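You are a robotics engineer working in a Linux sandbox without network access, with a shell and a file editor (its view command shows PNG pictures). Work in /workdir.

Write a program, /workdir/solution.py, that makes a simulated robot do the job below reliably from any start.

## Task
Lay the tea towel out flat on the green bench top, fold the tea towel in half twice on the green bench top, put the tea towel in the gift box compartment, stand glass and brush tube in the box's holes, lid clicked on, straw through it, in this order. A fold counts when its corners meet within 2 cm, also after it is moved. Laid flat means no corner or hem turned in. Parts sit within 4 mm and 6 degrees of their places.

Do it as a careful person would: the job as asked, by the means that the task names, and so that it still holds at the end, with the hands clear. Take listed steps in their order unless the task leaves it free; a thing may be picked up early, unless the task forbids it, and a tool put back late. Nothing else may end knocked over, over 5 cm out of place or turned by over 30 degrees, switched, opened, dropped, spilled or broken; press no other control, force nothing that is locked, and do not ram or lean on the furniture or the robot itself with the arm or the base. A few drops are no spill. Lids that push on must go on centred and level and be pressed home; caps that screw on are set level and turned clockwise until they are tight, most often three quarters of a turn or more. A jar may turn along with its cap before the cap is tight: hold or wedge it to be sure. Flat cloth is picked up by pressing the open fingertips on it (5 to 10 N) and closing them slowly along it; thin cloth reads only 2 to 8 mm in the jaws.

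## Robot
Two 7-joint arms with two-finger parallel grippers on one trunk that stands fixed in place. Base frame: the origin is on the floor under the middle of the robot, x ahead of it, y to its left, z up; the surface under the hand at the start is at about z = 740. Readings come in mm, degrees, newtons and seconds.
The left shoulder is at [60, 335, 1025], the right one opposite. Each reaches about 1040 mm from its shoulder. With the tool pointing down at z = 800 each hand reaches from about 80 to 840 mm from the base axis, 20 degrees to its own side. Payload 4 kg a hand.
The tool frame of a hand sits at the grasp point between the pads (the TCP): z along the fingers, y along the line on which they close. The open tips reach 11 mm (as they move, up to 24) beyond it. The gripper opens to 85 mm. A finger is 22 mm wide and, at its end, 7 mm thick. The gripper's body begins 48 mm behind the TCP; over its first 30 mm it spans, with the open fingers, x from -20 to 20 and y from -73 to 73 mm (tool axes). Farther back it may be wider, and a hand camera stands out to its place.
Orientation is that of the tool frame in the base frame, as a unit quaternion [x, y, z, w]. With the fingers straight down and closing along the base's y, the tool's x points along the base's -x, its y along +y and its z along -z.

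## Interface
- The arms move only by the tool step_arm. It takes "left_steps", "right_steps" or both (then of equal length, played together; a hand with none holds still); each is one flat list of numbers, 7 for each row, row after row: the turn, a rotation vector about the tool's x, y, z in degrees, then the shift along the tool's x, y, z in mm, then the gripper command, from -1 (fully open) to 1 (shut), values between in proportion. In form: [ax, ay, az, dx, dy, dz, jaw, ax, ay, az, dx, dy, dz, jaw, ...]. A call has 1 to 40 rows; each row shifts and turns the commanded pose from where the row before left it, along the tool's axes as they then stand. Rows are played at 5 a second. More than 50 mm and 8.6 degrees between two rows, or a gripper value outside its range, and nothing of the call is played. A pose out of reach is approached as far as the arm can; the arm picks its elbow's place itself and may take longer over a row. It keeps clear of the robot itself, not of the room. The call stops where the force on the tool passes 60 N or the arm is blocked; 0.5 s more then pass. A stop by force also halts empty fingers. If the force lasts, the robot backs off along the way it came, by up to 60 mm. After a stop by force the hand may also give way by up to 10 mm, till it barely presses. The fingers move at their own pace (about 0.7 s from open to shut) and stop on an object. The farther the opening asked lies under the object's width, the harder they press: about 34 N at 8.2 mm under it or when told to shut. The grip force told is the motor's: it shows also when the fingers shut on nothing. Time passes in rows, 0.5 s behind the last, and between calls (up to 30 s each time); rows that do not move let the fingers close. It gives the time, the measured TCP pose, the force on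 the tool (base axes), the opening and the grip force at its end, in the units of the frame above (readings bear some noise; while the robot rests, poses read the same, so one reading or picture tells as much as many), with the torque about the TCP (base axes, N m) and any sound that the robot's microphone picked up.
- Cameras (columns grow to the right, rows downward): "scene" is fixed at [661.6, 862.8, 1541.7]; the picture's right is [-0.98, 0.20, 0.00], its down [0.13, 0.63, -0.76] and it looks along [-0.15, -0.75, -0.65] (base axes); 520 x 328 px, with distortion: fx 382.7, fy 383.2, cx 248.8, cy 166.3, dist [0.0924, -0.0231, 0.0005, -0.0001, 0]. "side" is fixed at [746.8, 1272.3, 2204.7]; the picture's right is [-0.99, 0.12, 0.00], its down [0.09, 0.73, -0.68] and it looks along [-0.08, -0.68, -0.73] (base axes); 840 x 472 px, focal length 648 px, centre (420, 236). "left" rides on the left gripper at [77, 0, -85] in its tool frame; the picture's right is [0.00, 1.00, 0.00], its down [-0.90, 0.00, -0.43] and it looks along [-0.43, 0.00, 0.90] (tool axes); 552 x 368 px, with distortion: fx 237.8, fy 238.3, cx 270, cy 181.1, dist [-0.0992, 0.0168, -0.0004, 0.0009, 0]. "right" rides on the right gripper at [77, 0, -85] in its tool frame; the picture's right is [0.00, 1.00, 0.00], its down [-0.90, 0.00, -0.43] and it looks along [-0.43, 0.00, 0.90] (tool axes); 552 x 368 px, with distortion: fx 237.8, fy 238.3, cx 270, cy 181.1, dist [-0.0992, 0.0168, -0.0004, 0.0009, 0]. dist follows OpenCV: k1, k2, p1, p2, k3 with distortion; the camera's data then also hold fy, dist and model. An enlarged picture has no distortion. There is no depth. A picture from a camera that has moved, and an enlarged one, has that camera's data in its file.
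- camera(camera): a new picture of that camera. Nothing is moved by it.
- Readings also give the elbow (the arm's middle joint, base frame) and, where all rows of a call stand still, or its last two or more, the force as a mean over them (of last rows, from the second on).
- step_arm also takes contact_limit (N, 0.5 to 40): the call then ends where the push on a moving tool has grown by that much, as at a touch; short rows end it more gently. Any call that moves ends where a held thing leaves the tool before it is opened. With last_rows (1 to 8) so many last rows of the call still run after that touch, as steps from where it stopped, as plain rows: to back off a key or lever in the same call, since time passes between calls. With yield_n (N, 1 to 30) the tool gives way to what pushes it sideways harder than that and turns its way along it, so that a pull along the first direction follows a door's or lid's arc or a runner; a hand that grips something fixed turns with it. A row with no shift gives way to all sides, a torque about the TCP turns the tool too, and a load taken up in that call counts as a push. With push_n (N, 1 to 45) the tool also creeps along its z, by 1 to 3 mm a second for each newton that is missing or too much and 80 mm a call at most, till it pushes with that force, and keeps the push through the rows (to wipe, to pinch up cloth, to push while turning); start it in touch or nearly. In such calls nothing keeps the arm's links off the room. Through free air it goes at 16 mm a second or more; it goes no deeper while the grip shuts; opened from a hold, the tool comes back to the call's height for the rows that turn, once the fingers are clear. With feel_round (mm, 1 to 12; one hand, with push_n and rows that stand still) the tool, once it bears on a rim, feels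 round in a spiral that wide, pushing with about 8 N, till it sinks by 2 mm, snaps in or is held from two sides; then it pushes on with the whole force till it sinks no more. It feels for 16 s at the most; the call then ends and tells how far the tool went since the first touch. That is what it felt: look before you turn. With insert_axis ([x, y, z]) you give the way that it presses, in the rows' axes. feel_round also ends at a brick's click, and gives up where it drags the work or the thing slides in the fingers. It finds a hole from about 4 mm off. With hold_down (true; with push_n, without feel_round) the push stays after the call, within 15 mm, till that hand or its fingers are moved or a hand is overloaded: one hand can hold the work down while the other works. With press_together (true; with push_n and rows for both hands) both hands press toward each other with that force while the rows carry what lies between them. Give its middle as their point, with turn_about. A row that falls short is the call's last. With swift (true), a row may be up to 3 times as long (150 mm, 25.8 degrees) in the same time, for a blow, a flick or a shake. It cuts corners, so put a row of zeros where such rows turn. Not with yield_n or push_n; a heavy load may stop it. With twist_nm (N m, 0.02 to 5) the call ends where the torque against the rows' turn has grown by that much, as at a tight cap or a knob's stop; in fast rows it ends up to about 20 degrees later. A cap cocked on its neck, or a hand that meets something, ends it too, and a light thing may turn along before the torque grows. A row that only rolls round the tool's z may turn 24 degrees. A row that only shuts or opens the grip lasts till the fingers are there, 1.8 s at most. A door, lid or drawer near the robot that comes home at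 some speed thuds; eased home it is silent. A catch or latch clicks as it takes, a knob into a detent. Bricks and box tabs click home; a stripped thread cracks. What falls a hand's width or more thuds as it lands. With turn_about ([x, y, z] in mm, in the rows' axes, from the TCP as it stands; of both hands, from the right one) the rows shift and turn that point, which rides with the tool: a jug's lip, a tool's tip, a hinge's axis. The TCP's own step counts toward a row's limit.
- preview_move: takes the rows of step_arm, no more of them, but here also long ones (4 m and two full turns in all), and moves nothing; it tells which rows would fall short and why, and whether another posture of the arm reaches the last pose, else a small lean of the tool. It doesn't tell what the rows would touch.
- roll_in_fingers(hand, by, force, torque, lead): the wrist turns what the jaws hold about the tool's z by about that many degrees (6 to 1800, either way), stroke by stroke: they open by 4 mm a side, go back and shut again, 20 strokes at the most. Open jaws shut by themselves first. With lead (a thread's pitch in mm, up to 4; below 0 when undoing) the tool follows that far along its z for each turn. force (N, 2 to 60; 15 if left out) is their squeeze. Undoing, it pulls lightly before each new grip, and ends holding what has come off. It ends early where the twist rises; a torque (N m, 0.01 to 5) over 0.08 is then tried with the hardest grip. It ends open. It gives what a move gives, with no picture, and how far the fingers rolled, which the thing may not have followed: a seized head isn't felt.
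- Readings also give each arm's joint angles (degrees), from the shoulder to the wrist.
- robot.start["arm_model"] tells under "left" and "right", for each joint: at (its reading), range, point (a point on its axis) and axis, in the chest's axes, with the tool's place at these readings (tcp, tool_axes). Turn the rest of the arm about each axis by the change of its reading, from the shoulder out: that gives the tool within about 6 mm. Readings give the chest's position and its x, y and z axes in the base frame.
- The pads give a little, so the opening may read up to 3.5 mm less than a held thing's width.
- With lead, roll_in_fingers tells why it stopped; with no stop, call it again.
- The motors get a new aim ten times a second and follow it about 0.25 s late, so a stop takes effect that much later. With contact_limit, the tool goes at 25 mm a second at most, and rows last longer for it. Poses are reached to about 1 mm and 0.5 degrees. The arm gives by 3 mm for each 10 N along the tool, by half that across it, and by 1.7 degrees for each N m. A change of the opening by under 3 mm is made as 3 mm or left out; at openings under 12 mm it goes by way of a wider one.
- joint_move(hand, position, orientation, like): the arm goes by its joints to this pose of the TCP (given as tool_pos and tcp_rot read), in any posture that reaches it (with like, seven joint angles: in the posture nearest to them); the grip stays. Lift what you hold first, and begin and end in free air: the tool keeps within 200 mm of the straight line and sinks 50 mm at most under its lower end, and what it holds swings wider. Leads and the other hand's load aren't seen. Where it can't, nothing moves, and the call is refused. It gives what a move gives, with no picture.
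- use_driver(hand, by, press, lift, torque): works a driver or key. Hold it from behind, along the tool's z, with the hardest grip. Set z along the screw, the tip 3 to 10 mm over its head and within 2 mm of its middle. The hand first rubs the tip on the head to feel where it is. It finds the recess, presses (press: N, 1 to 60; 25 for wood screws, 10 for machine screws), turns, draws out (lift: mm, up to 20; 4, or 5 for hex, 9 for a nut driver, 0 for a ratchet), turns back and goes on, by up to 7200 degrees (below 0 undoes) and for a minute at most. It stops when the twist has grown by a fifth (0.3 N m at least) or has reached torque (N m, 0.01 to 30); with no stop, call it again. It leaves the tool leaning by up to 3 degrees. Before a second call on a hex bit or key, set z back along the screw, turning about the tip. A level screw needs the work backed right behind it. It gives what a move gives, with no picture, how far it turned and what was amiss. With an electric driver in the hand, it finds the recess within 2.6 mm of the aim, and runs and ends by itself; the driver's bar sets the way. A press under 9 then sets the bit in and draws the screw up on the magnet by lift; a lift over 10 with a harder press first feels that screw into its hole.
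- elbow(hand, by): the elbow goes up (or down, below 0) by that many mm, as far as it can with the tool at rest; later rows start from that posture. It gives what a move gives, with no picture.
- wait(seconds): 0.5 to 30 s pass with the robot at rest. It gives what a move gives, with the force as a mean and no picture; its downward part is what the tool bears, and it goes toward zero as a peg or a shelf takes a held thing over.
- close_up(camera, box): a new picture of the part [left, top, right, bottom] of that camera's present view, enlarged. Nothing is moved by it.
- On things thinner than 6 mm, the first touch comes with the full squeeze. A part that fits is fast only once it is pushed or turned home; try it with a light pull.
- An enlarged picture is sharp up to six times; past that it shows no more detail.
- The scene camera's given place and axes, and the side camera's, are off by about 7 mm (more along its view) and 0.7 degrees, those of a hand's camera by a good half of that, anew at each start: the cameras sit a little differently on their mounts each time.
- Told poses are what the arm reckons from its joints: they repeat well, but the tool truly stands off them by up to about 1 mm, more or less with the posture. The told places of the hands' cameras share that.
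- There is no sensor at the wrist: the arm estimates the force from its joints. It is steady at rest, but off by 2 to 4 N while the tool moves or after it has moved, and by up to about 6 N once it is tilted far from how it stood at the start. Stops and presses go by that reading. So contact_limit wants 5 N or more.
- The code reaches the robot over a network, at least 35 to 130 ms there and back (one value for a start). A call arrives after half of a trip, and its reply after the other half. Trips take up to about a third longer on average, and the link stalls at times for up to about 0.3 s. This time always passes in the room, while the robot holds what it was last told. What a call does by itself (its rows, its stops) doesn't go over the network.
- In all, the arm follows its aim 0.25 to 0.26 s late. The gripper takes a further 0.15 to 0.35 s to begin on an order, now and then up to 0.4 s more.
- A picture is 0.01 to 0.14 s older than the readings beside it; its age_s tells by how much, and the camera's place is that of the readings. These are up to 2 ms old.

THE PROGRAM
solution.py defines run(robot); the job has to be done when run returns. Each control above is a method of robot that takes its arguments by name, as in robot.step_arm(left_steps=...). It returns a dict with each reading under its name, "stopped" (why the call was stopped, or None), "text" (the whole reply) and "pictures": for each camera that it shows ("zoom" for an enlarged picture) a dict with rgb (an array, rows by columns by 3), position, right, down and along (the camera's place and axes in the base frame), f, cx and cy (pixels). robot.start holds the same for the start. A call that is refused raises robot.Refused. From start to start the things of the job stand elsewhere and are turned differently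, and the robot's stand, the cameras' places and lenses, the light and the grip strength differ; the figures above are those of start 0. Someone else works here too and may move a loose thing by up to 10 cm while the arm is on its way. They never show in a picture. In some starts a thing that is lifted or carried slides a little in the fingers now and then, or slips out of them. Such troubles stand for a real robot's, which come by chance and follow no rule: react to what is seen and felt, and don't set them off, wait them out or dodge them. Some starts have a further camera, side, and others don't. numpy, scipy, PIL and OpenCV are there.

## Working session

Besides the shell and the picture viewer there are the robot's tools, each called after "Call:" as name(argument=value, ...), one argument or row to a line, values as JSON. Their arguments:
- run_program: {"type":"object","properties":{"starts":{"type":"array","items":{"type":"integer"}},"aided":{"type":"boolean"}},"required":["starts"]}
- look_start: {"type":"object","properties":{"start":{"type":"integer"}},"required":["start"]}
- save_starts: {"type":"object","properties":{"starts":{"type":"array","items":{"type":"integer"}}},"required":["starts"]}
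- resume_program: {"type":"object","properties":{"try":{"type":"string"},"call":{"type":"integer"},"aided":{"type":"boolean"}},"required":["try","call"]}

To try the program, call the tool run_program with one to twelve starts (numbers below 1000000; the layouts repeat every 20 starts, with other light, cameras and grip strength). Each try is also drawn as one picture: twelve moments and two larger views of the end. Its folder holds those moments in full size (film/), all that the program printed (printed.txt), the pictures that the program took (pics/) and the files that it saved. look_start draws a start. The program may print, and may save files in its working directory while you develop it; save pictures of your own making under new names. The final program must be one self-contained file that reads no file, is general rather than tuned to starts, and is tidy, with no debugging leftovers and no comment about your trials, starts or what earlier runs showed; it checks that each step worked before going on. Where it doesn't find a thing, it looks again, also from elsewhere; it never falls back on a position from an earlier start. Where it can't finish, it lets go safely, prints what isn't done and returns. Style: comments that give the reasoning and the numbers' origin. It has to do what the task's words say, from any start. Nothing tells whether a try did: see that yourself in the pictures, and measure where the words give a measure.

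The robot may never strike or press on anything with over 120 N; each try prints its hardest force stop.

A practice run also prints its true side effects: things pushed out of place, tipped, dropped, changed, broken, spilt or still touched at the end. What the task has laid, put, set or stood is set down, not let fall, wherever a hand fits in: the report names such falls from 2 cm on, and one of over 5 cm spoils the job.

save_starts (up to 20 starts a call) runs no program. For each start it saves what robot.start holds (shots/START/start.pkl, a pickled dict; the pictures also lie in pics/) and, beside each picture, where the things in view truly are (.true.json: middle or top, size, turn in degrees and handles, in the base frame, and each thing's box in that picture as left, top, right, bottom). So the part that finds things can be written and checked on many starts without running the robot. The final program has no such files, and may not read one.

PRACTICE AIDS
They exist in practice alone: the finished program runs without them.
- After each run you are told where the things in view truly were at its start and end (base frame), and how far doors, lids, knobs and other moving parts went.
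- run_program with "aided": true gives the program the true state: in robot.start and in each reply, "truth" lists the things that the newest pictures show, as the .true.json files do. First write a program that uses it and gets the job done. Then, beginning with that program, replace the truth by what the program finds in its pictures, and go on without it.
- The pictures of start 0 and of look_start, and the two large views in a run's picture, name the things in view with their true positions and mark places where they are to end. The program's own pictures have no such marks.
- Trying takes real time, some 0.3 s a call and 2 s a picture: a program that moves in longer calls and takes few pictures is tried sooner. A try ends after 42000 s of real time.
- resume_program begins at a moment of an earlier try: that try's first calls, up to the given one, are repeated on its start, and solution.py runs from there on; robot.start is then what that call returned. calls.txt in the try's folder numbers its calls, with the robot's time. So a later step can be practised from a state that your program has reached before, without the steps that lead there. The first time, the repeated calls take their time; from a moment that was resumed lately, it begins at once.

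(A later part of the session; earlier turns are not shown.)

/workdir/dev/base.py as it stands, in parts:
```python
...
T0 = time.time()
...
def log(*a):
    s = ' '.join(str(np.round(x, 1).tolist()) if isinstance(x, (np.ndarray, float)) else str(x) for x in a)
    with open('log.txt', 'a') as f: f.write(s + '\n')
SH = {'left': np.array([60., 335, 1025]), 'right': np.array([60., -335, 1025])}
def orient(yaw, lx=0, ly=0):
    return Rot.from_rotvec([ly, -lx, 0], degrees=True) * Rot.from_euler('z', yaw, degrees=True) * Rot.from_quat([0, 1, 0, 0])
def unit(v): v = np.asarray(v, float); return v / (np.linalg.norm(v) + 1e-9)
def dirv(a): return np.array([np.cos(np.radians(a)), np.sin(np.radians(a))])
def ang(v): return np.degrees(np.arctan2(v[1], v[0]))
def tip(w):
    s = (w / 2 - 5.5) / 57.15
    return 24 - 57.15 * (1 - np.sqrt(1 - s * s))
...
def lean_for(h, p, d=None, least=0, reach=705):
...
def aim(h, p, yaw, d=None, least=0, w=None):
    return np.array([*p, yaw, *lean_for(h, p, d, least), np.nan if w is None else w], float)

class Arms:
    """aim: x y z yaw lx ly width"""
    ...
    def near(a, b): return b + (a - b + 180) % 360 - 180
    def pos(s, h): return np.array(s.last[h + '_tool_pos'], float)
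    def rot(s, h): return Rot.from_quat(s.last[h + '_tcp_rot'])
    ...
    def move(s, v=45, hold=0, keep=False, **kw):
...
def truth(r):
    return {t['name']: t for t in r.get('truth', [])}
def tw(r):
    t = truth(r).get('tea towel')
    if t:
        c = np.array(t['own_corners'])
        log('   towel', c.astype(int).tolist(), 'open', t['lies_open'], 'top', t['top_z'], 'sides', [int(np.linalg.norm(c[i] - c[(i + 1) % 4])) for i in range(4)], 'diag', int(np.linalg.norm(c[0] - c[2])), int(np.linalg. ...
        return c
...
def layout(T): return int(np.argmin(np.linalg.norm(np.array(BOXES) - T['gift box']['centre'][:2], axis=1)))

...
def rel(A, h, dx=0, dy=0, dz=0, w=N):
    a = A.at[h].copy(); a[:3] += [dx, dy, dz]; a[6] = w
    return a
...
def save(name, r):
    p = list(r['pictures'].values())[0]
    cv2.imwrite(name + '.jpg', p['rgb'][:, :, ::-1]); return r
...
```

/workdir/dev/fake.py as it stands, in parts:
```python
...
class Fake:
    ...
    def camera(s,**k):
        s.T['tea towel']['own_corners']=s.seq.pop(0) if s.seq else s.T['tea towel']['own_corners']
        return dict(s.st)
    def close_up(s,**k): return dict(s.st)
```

View /workdir/v/m.png

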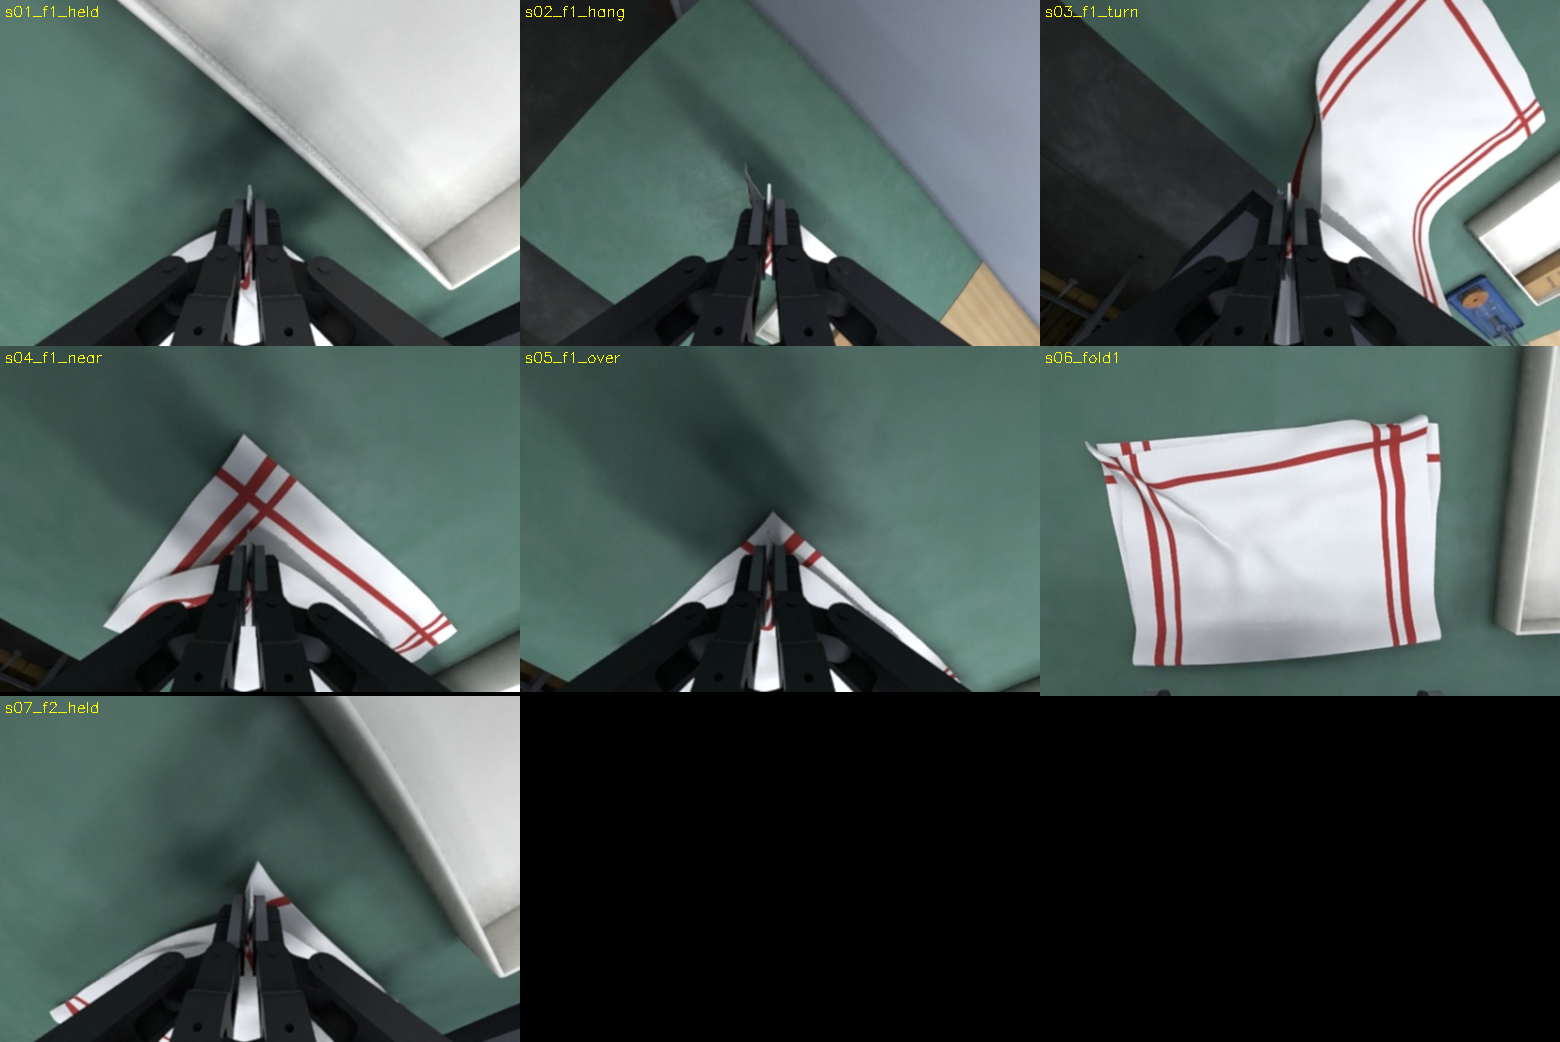

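View /workdir/runs/008_start9/film.png

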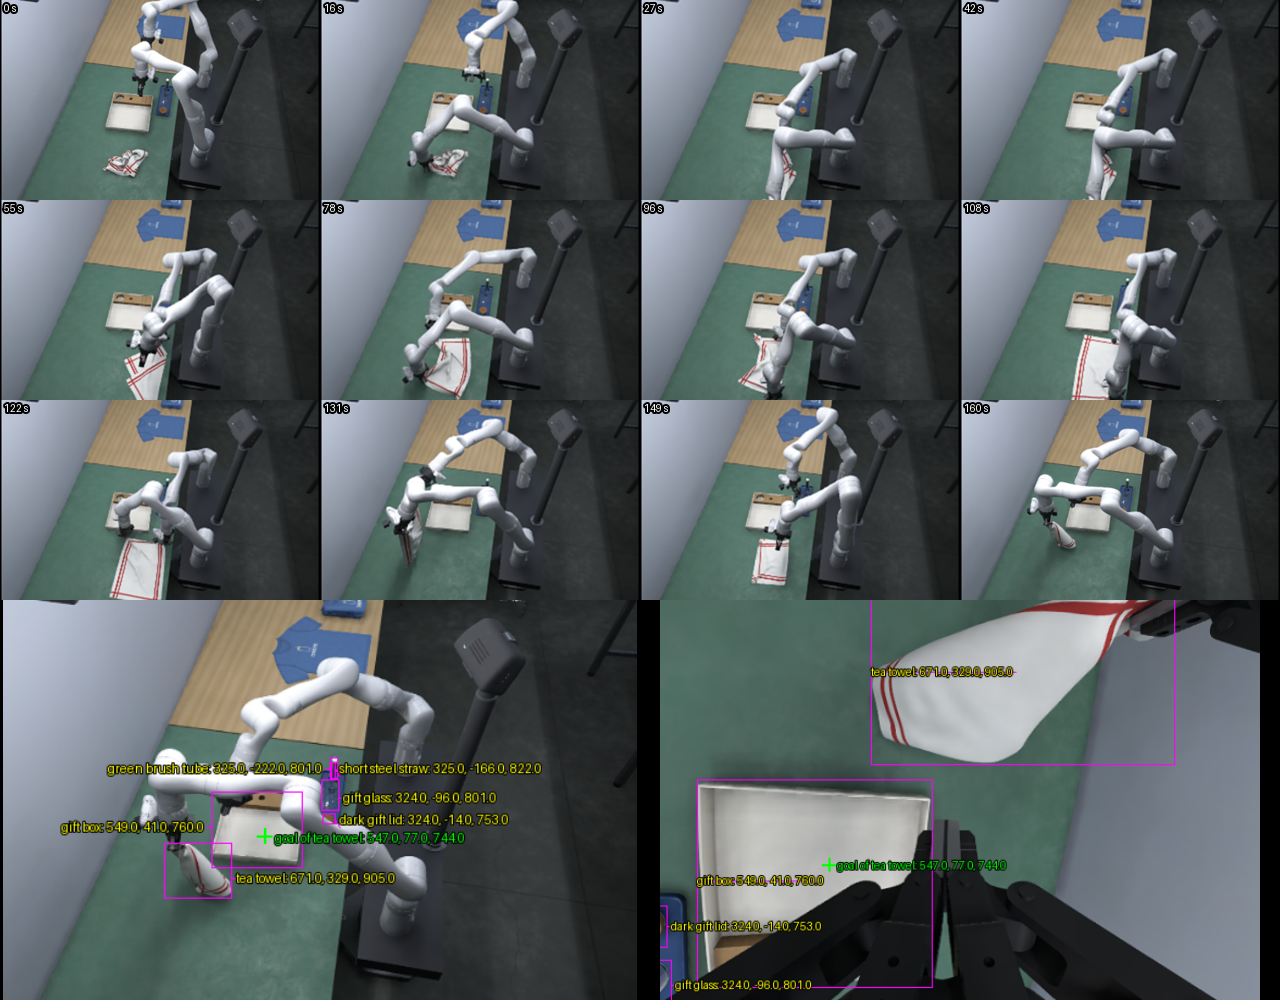

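```bash
cd /workdir && cat > dev/cloth.py <<'EOF'
class Lost(Exception): pass
CFG = dict(W=58, ins=23, press=2.4, rel='soft', more=20, drag=90, conv=8, end='par', cend='perp')
def mv(A, **kw):
    r = A.move(**kw)
    if r['stopped']: raise Lost(r['stopped'])
    return r
def perp(u): return np.array([-u[1], u[0]])
def turn(v, a): c, s = dirv(a); return np.array([c * v[0] - s * v[1], s * v[0] + c * v[1]])
def tip_aim(h, g, dz, yaw, w, lean=None, d=None, least=0):
    """aim that puts the lowest edge of the fingertips dz over the bench at g"""
    if lean is None: lean = lean_for(h, [g[0], g[1], 764 + dz], d, least)
    z = orient(yaw, *lean).apply([0, 0, 1]); t = np.radians(np.linalg.norm(lean))
    return np.array([*(np.array([g[0], g[1], 740 + dz + 9 * np.sin(t)]) - tip(w) * z), yaw, *lean, w])
def tip_at(A, h): return A.pos(h) + A.rot(h).apply([0, 0, tip(A.at[h][6])])
def along_tool(h, g, yaw):
    d = dirv(yaw); return d if d @ (np.asarray(g) - SH[h][:2]) > 0 else -d
def pinch(A, spots, tag, thick=0):
    """spots: hand -> (start xy, end xy, yaw, opening)"""
    press = CFG['press'] - thick
    def L(h, f, dz, fj=None):
        g0, g1, yaw, W = spots[h]; wd = lambda f: W + (14 - W) * f if f <= 1 else 0
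        a = tip_aim(h, g0 + (g1 - g0) * min(1, (W - wd(f)) / (W - 4)), dz, yaw, wd(f), lean_for(h, [*g0, 764], along_tool(h, g0, yaw), reach=718))
        if fj is not None: a[6] = wd(fj)
        return a
    for k in range(3):
        A.move(v=[45, 30], keep=True, **{h: [L(h, 0, 55), L(h, 0, 9)] for h in spots})
        if not A.last['stopped'] and max(np.linalg.norm(A.pos(h) - L(h, 0, 9)[:3]) for h in spots) < 4: break
    A.move(v=6, keep=True, **{h: L(h, 0, -press) for h in spots}); f0 = {h: A.last[h + '_wrist_force'][2] for h in spots}; t0 = A.last['time_s']
    F = [0, .25, .5, .75, 1, 2, 2]
    P = {h: [L(h, f, -press, fj) for f, fj in zip(F, F[1:])] + [L(h, 2, -press + 2), L(h, 2, 3), L(h, 2, 13), L(h, 2, 25)] for h in spots}
    for h in spots: P[h][0][:2] += 2.0 * unit(spots[h][1] - spots[h][0])
    r2 = A.move(**P)
    ok = {h: r2[h + '_gripper_width'] > 0.8 for h in spots}
    for h in spots: log('PINCH', tag, h, 'OK' if ok[h] else 'MISS', 'W', spots[h][3], 'lean', int(np.linalg.norm(A.at[h][4:6])), 'F', f0[h], 'w', r2[h + '_gripper_width'], r2[h + '_grasp_force'], 'Fxy', r2[h + '_wrist_force'][:2], 'dt', round(r2['time_s'] - t0, 1))
    return ok
def grab(A, find, hands, tag, thick=0):
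    todo = list(hands); got = {}
    for k in range(3):
        spots = find(k); got.update({h: spots[h] for h in todo})
        ok = pinch(A, {h: spots[h] for h in todo}, tag, thick)
        todo = [h for h in todo if not ok[h]]
        if not todo: return got
    raise Lost('no grip ' + tag)
def spot(p, e, n, kind, k, yaw):
    """p corner; e along the held hem; n into the cloth"""
    if kind == 'bis':
        g = p + (CFG['ins'] + 4 * k) * unit(e + n); d = e + n; g1 = g + CFG['conv'] * e; W = CFG['W'] + 8 * k
    elif kind == 'perp':
        W = 52 + 8 * k; g = p + 28 * e + (W / 2 - 5) * n; g1 = g + (W / 2 - 4) * n; d = e
    elif kind == 'par':
        W = 52 + 8 * k; g = p + 14 * n + (W / 2 - 6) * e; g1 = g + (W / 2 - 4) * e; d = n
    a = yaw + (ang(d) - yaw + 90) % 180 - 90
    return g, g1, a, W
def release(A, hs, under=0, how=None, back=None):
    how = how or CFG['rel']; G = {h: tip_at(A, h)[:2] for h in hs}
    def at(h, ww, dz, f=0, wj=None):
        a = A.at[h]; y = orient(*a[3:6]).apply([0, 1, 0])
        b = tip_aim(h, G[h] + (f * back[h] if back else 0), dz + under + abs(y[2]) * ww / 2, a[3], ww, a[4:6])
        if wj is not None: b[6] = wj
        return b
    if how == 'soft':
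        P = {h: [at(h, 0, 9), at(h, 0, 3), at(h, 0, 3, 0, 34), at(h, 34, 4, .6), at(h, 34, 14, .6), at(h, 34, 40, .6), at(h, 34, 85, .6)] for h in hs}
    else:
        P = {h: [at(h, 0, 9), at(h, 0, 3), at(h, 0, -1), at(h, 0, -1, .1, 18), at(h, 18, -1, .35, 36), at(h, 36, -1, .7, 54), at(h, 54, -1, 1), at(h, 54, 0, 1.01), at(h, 54, 10, 1), at(h, 54, 40, 1), at(h, 54, 85, 1)] for h in hs}
    t = A.last['time_s']; A.move(**P); log('release', how, round(A.last['time_s'] - t, 1))
def view_aim(h, c, z, yaw=180, w=85):
    d = -dirv(yaw); R = orient(yaw, *(10 * d))
    return np.array([*(np.array([c[0], c[1], z]) - R.apply([77, 0, -85])), yaw, *(10 * d), w])
NV = [0]
def shot(tag, r): NV[0] += 1; return save(f's{NV[0]:02d}_{tag}', r)
OPEN = [0]
def top(A, c, z, tag, **other):
    A.move(left=view_aim('left', c, z), **other)
    if A.last['stopped']: A.move(left=view_aim('left', c, z), **other)
    r = A.r.close_up(camera='left', box=[100, 0, 440, 226])
    log(tag, 't', A.last['time_s'], 'real %.0f' % (time.time() - T0))
    c = tw(shot(tag, r))
    if c is not None:
        OPEN[0] = truth(r)['tea towel']['lies_open']
        import json; json.dump(dict({k: np.asarray(v).tolist() for k, v in r['pictures']['zoom'].items() if k != 'rgb'}, corners=c.tolist()), open(f's{NV[0]:02d}_{tag}.json', 'w'))
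    return c if c is not None else now(A)
def now(A, tag=None, cams=('left', 'right', 'scene')):
    for cam in cams:
        r = A.r.camera(camera=cam); t = truth(r).get('tea towel')
        if t:
            if tag: log('  ', tag, np.array(t['own_corners']).astype(int).tolist(), 'tips', [tip_at(A, h).round().astype(int).tolist() for h in SH]); shot(tag, r)
            return np.array(t['own_corners'])
def hands(A, tag): log(tag, [(A.last[h + '_gripper_width'], A.last[h + '_grasp_force'], A.last[h + '_wrist_force'][:2], int(A.last[h + '_joint angles'][6])) for h in SH])

class Pair:
    """two hands on one hem; pose = middle xy, fingertip height, heading right->left, spacing"""
    def __init__(s, A):
        s.A = A; R, L = tip_at(A, 'right'), tip_at(A, 'left')
        a = ang(L - R); s.pose = np.array([*(R + L)[:2] / 2, (R[2] + L[2]) / 2 - 740, a, np.linalg.norm((L - R)[:2])])
        s.off = {h: A.at[h][3] - a for h in SH}
    def aims(s, p):
        return {h: tip_aim(h, p[:2] + sg * p[4] / 2 * dirv(p[3]), p[2], p[3] + s.off[h], 0) for h, sg in (('left', 1), ('right', -1))}
    def go(s, poses, v=45, hold=0):
        P = {h: [] for h in SH}; V = []
        for p, vv in zip(poses, v if np.ndim(v) else [v] * len(poses)):
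            p = np.where(np.isnan(p), s.pose, p); d = p - s.pose
            n = int(np.ceil(max(1e-6, (np.linalg.norm(d[:3]) + abs(np.radians(d[3])) * p[4] / 2 + abs(d[4]) / 2) / vv, abs(d[3]) / 7)))
            for i in range(1, n + 1):
                for h, a in s.aims(s.pose + d * i / n).items(): P[h].append(a)
                V.append(49)
            s.pose = p
        return mv(s.A, v=V, hold=hold, **P)
def gaps(c, pairs): return [(c[i] - c[j])[:2].round().astype(int).tolist() for i, j in pairs]
def take_edge(A, find, side, kinds, yaws, tag, thick=0):
    def spots(k):
        pR, pL = find(k); u = unit(pL - pR); n = side * perp(u)
        return {'right': spot(pR, u, n, kinds[0], k, yaws[0]), 'left': spot(pL, -u, n, kinds[1], k, yaws[1])}
    return grab(A, spots, SH, tag, thick)
def s_fold(A, pR, pL, length, M, a, tag, target, under, kindR):
    """pick hem pR-pL (cloth to its left), fold so that the hem's middle ends at M with heading a"""
    got = take_edge(A, lambda k: (pR, pL), 1, (kindR, 'bis'), (-130, 135), tag)
    now(A, tag + '_held'); shot(tag + '_heldR', A.r.camera(camera='right'))
    P = Pair(A); D = P.pose[4] - 5; a0 = ang(pL - pR); skew = P.pose[3] - a0
    offs = {h: turn(got[h][1] - p, -a0) for h, p in (('right', pR), ('left', pL))}
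    s = -perp(dirv(a)); Lg = length - 18; half = length / 2; n0 = perp(dirv(a0))
    pose = lambda ds, z, sk=0: [*(M + ds * s), z, a + sk, D]
    P.go([[*(P.pose[:2] + n0 * 0.25 * Lg), 0.55 * Lg, N, D], pose(CFG['drag'] + 20, Lg + 20)], v=38, hold=4); hands(A, 'hang'); now(A, tag + '_hang')
    laid = half + CFG['more']
    P.go([pose(CFG['drag'] - 60, Lg - 40, -skew), pose(-laid - 45, Lg - laid, -skew), pose(-half * 0.55, half * 0.42, skew), pose(-70, 42, skew)], v=25); c = now(A, tag + '_near')
    tR, tL = target(c)
    gR, gL = tR + turn(offs['right'], a), tL + turn(offs['left'], a)
    P.go([[*(gR + gL) / 2, 14 + under, ang(gL - gR), min(D + 8, np.linalg.norm(gL - gR))]], v=15); hands(A, 'placed'); now(A, tag + '_over')
    release(A, SH, under, back={h: turn(got[h][0] - got[h][1], a - a0) for h in SH})
EOF
cat > dev/exp6.py <<'EOF'
def run(robot):
    try: work(robot)
    except Lost as e: log('LOST', e)
    except Exception:
        import traceback; log('LOST crash', traceback.format_exc())
MATE = {0: 3, 3: 0, 1: 2, 2: 1}
def folds(A, c, y0):
    away = aim('right', [400, y0 - 200, 1000], -135, w=85)
    o = np.argsort(c[:, 1]); r = o[:2][np.argsort(c[o[:2], 0])]   # near right, far right
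    s_fold(A, c[r[0], :2], c[r[1], :2], 435, np.array([590., y0 + 140]), 90, 'f1', lambda c: (c[MATE[r[0]], :2], c[MATE[r[1]], :2]), 2, 'bis')
    c = top(A, [480, y0 + 145], 1060, 'fold1', right=away)
    log('FOLD1', gaps(c, [(r[0], MATE[r[0]]), (r[1], MATE[r[1]])]))
    sR, sL = [r[0], MATE[r[0]]], [r[1], MATE[r[1]]]
    far = c[sR, :2].mean(0); u = unit(c[sL, :2].mean(0) - far); near = far + 215 * perp(u)
    a = 60; M = np.array([520., y0 + 15]) + 108 * dirv(a)
    def target(c):
        t = c[sL, :2].mean(0); return t - 214 * dirv(a), t
    s_fold(A, near, far, 290, M, a, 'f2', target, 4, CFG['end'])
    m = M + 72 * perp(dirv(a))
    c = top(A, m, 1000, 'fold2', right=away)
    rep = lambda t: log(t, gaps(c, [(sR[0], sR[1]), (sL[0], sL[1]), (sR[0], sL[0])]), 'max', int(max(np.linalg.norm(c[i] - c[j]) for i in range(4) for j in range(i))))
    rep('FOLD2')
    for k in range(2):
        pL = c[:, :2].mean(0); pR = pL - 212 * dirv(a)
        got = take_edge(A, lambda k: (pR, pL), 1, (CFG['cend'], 'bis'), (-100, 200), 'carry', 0.5); now(A, 'c_held'); shot('c_heldR', A.r.camera(camera='right'))
        P = Pair(A); D = P.pose[4]; s = -perp(dirv(a)); M2 = P.pose[:2].copy()
        P.go([[*(M2 - 50 * s), 100, N, D - 4], [*(M2 - 180 * s), 200, N, N]], v=30, hold=1); now(A, 'c_hang')
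        P.go([[N, N, 150, N, N], [*M2, 20, N, D]], v=20)
        release(A, SH, 0, back={h: got[h][0] - got[h][1] for h in SH})
        c = top(A, m, 1000, 'again', right=away); rep('AGAIN')
def is_flat(c):
    s = [np.linalg.norm(c[i] - c[(i + 1) % 4]) for i in range(4)]
    return OPEN[0] > 0.9 and min(s[0], s[2]) > 270 and min(s[1], s[3]) > 405
def curtain(A, y0, out, D):
    P = Pair(A); xa, xb = (XE + 70, XE + 490) if out else (XE + 500, XE + 65); y = y0 + 18 + D / 2
    P.go([[N, N, 130, N, N], [xa, y, 300, 90, D]], v=40, hold=4); hands(A, 'curtain')
    P.go([[xb, y, 16, 90, D]], v=26); hands(A, 'laid'); now(A, 'laid')
def work(robot):
    global XE
    A = Arms(robot); T = truth(robot.start); L = layout(T)
    CFG.update([dict(ins=23, W=58, rel='soft'), dict(ins=23, W=58, rel='press'), dict(ins=30, W=52, rel='press'), dict(ins=19, W=48, rel='soft')][L % 4])
    CFG.update(end=['par', 'perp', 'bis'][L % 3], cend=['perp', 'bis'][(L // 4) % 2])
    log('layout', L, CFG)
    b = T['gift box']; a = np.radians(b['yaw'])
    y0 = max(230, b['centre'][1] + 150 * abs(np.sin(a)) + 145 * abs(np.cos(a)) + 30); XE = xe = T['green bench top']['top'][0] - 400
    m = np.array(T['tea towel']['centre'])
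    c = top(A, m, 1100, 'heap', right=aim('right', [400, -20, 1050], -90, w=85))
    i0 = 0; x1 = xe + 150
    for it in range(3):
        def f(k):
            cc = now(A) if k else c
            d = unit((cc[i0] - m)[:2]); g = cc[i0, :2] - (22 + 5 * k) * d; return {'left': (g, g, A.near(ang(d) + 180, 170), 58 + 8 * k)}
        grab(A, f, ['left'], 'first')
        mv(A, left=[rel(A, 'left', dz=100), aim('left', [x1, y0 + 40, 1310], 270, least=30)], hold=3)
        mv(A, left=aim('left', [x1, min(y0 + 560, 820), 790], 270), right=view_aim('right', [x1, y0 + 90], 1030, -90))
        c = now(A, 'tip', ('right', 'left')); i2 = (i0 + 2) % 4
        if np.linalg.norm(c[i2] - c[i0]) > 470: break
        release(A, ['left'], 0, 'soft'); m = np.array([x1, y0 + 350, 0])
        c = top(A, m, 1170, 'long', right=aim('right', [400, -20, 1050], -90, w=85)); i0 = int(np.argmin(c[:, 1]))
    def f(k):
        cc = now(A) if k else c
        d = unit((cc[i2] - cc[i0])[:2]); g = cc[i2, :2] - (22 + 5 * k) * d; return {'right': (g, g, -90, 58 + 8 * k)}
    grab(A, f, ['right'], 'tip')
    P = Pair(A); D = 468; y = y0 + 20 + D / 2
    P.go([[N, N, 110, N, N], [xe + 400, y, 270, 90, D]], hold=2); hands(A, 'diag')
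    P.go([[xe + 85, y, 16, 90, D]], v=32)
    release(A, ['left'], 0, 'soft')
    c = top(A, [xe + 200, y], 1170, 'diag'); i1 = MATE[i2]
    def f(k):
        cc = now(A) if k else c
        return {'left': spot(cc[i1, :2], unit((cc[i2] - cc[i1])[:2]), unit((cc[i0] - cc[i1])[:2]), 'bis', k, 190)}
    grab(A, f, ['left'], 'third')
    D = 435 - 2 * 0.707 * CFG['ins'] - 2 * CFG['conv'] - 6
    curtain(A, y0, True, D); release(A, SH, 0, 'soft')
    away = aim('right', [xe + 150, y0 - 150, 1000], -135, w=85)
    c = top(A, [xe + 360, y0 + 217], 1170, 'pass1', right=away); out = False
    for it in range(3):
        def f(k):
            cc = now(A) if k else c; o = np.argsort(cc[:, 0]); o = o[2:] if out else o[:2]; o = o[np.argsort(cc[o, 1])]
            return cc[o[0], :2], cc[o[1], :2]
        got = take_edge(A, f, 1 if out else -1, ('perp', 'bis') if out else ('bis', 'bis'), (-90, 225) if out else (-135, 270), 'edge'); now(A, 'held')
        D2 = Pair(A).pose[4] - 3; log('D', D2)
        curtain(A, y0, out, D2); release(A, SH, 0, 'soft' if out else None, back={h: got[h][0] - got[h][1] for h in SH})
        c = top(A, [xe + (360 if out else 200), y0 + 217], 1170, 'pass%d' % (it + 2), right=away)
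        if not out and is_flat(c): break
        out = not out
    log('FLAT', is_flat(c))
    folds(A, c, y0)
EOF
sed -i 's/^def tw(r):/def tw(r):/; s/'"'"'open'"'"', t\['"'"'lies_open'"'"'\]/'"'"'open'"'"', str(t['"'"'lies_open'"'"'])/' dev/base.py
cat dev/base.py dev/cloth.py dev/exp6.py > solution.py
cat > dev/dry6.py <<'EOF'
import sys; sys.path.insert(0,'/workdir/dev')
from fake import *
import os; os.chdir('/tmp')
import solution as S_
f=Fake(int(sys.argv[1])); y0=int(sys.argv[2]); d=np.array([0,y0-230,0])
ST=dict(heap=None,tip=[[378, 799, 773], [353, 566, 741], [398, 300, 741], [303, 441, 741]],diag=[[289, 744, 754], [529, 599, 742], [310, 226, 756], [441, 415, 741]],
 pass1=[[440, 665, 741], [735, 660, 742], [735, 243, 741], [440, 230, 747]],pass2=[[280, 660, 744], [570, 654, 741], [570, 225, 744], [280, 230, 741]],
 f1_near=[[585,230,741],[585,520,741],[585,520,741],[585,230,741]],fold2=[[628,427,741]]*4)
ST['fold1']=ST['f2_near']=ST['f1_near']; ST['again']=ST['fold2']; ST['pass3']=ST['pass1']; ST['pass4']=ST['pass2']; ST['f2_near']=ST['fold2']
S_.save=lambda n,r:r
f.seq=[]
def setc(tag):
    if ST.get(tag) is not None: f.T['tea towel']['own_corners']=(np.array(ST[tag])+d).tolist()
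    f.T['tea towel']['lies_open']=1 if tag=='pass4' else 0.5
rt,rn=S_.top,S_.now
f.st['pictures']={'zoom':{'rgb':None}}
S_.top=lambda A,c,z,tag,**o:(setc(tag),print(tag),rt(A,c,z,tag,**o))[2]
S_.now=lambda A,tag=None,*a:(setc(tag),rn(A,tag,*a))[1]
if os.path.exists('log.txt'): os.remove('log.txt')
S_.run(f); print(open('log.txt').read())
EOF
python3 dev/dry6.py 9 230 | grep -v -E "towel|^   |release" | cut -c1-160; python3 dev/dry6.py 2 315 | grep -E "unreach|LOST|^[a-z0-9]*$|Error"
```

```text
heap
diag
pass1
pass2
pass3
pass4
fold1
fold2
again
again
layout 9 {'W': 58, 'ins': 23, 'press': 2.4, 'rel': 'press', 'more': 20, 'drag': 90, 'conv': 8, 'end': 'par', 'cend': 'perp'}
heap t 5.2 real 0
PINCH first left OK W 58 lean 0 F 0.0 w 85.2 0.1 Fxy [0.0, 0.0] dt 2.6
PINCH tip right OK W 58 lean 4 F 0.0 w 85.2 0.0 Fxy [0.0, 0.0] dt 2.6
diag [(85.2, 0.1, [0.0, 0.0], -45), (85.2, 0.0, [0.0, 0.0], 28)]
diag t 35.4 real 1
PINCH third left OK W 58 lean 0 F 0.0 w 85.2 0.1 Fxy [0.0, 0.0] dt 2.6
curtain [(85.2, 0.1, [0.0, 0.0], 12), (85.2, 0.0, [0.0, 0.0], 37)]
laid [(85.2, 0.1, [0.0, 0.0], -13), (85.2, 0.0, [0.0, 0.0], 55)]
pass1 t 54.4 real 1
PINCH edge left OK W 58 lean 0 F 0.0 w 85.2 0.1 Fxy [0.0, 0.0] dt 2.6
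PINCH edge right OK W 58 lean 0 F 0.0 w 85.2 0.0 Fxy [0.0, 0.0] dt 2.6
D 383.5
curtain [(85.2, 0.1, [0.0, 0.0], -99), (85.2, 0.0, [0.0, 0.0], -6)]
laid [(85.2, 0.1, [0.0, 0.0], -52), (85.2, 0.0, [0.0, 0.0], -33)]
pass2 t 77.6 real 2
PINCH edge left OK W 58 lean 0 F 0.0 w 85.2 0.1 Fxy [0.0, 0.0] dt 2.6
PINCH edge right OK W 52 lean 11 F 0.0 w 85.2 0.0 Fxy [0.0, 0.0] dt 2.6
D 374.7
curtain [(85.2, 0.1, [0.0, 0.0], 7), (85.2, 0.0, [0.0, 0.0], 18)]
laid [(85.2, 0.1, [0.0, 0.0], -18), (85.2, 0.0, [0.0, 0.0], 38)]
pass3 t 96.6 real 3
PINCH edge left OK W 58 lean 0 F 0.0 w 85.2 0.1 Fxy [0.0, 0.0] dt 2.6
PINCH edge right OK W 58 lean 0 F 0.0 w 85.2 0.0 Fxy [0.0, 0.0] dt 2.6
D 383.5
curtain [(85.2, 0.1, [0.0, 0.0], -99), (85.2, 0.0, [0.0, 0.0], -2)]
laid [(85.2, 0.1, [0.0, 0.0], -50), (85.2, 0.0, [0.0, 0.0], -29)]
pass4 t 119.8 real 4
FLAT True
PINCH f1 left OK W 58 lean 0 F 0.0 w 85.2 0.1 Fxy [0.0, 0.0] dt 2.6
PINCH f1 right OK W 58 lean 0 F 0.0 w 85.2 0.0 Fxy [0.0, 0.0] dt 2.6
hang [(85.2, 0.1, [0.0, 0.0], -26), (85.2, 0.0, [0.0, 0.0], 80)]
placed [(85.2, 0.1, [0.0, 0.0], -17), (85.2, 0.0, [0.0, 0.0], 76)]
fold1 t 146.4 real 5
FOLD1 [[0, 0], [0, 0]]
PINCH f2 left OK W 58 lean 0 F 0.0 w 85.2 0.1 Fxy [0.0, 0.0] dt 2.6
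PINCH f2 right OK W 52 lean 0 F 0.0 w 85.2 0.0 Fxy [0.0, 0.0] dt 2.6
hang [(85.2, 0.1, [0.0, 0.0], -11), (85.2, 0.0, [0.0, 0.0], 97)]
placed [(85.2, 0.1, [0.0, 0.0], -2), (85.2, 0.0, [0.0, 0.0], 88)]
fold2 t 169.4 real 6
FOLD2 [[0, 0], [0, 0], [0, 0]] max 0
PINCH carry left OK W 58 lean 0 F 0.0 w 85.2 0.1 Fxy [0.0, 0.0] dt 2.6
PINCH carry right OK W 52 lean 9 F 0.0 w 85.2 0.0 Fxy [0.0, 0.0] dt 2.6
again t 186.8 real 6
AGAIN [[0, 0], [0, 0], [0, 0]] max 0
PINCH carry left OK W 58 lean 0 F 0.0 w 85.2 0.1 Fxy [0.0, 0.0] dt 2.6
PINCH carry right OK W 52 lean 9 F 0.0 w 85.2 0.0 Fxy [0.0, 0.0] dt 2.6
again t 204.2 real 7
AGAIN [[0, 0], [0, 0], [0, 0]] max 0

heap
diag
pass1
pass2
pass3
pass4
fold1
fold2
again
again
```

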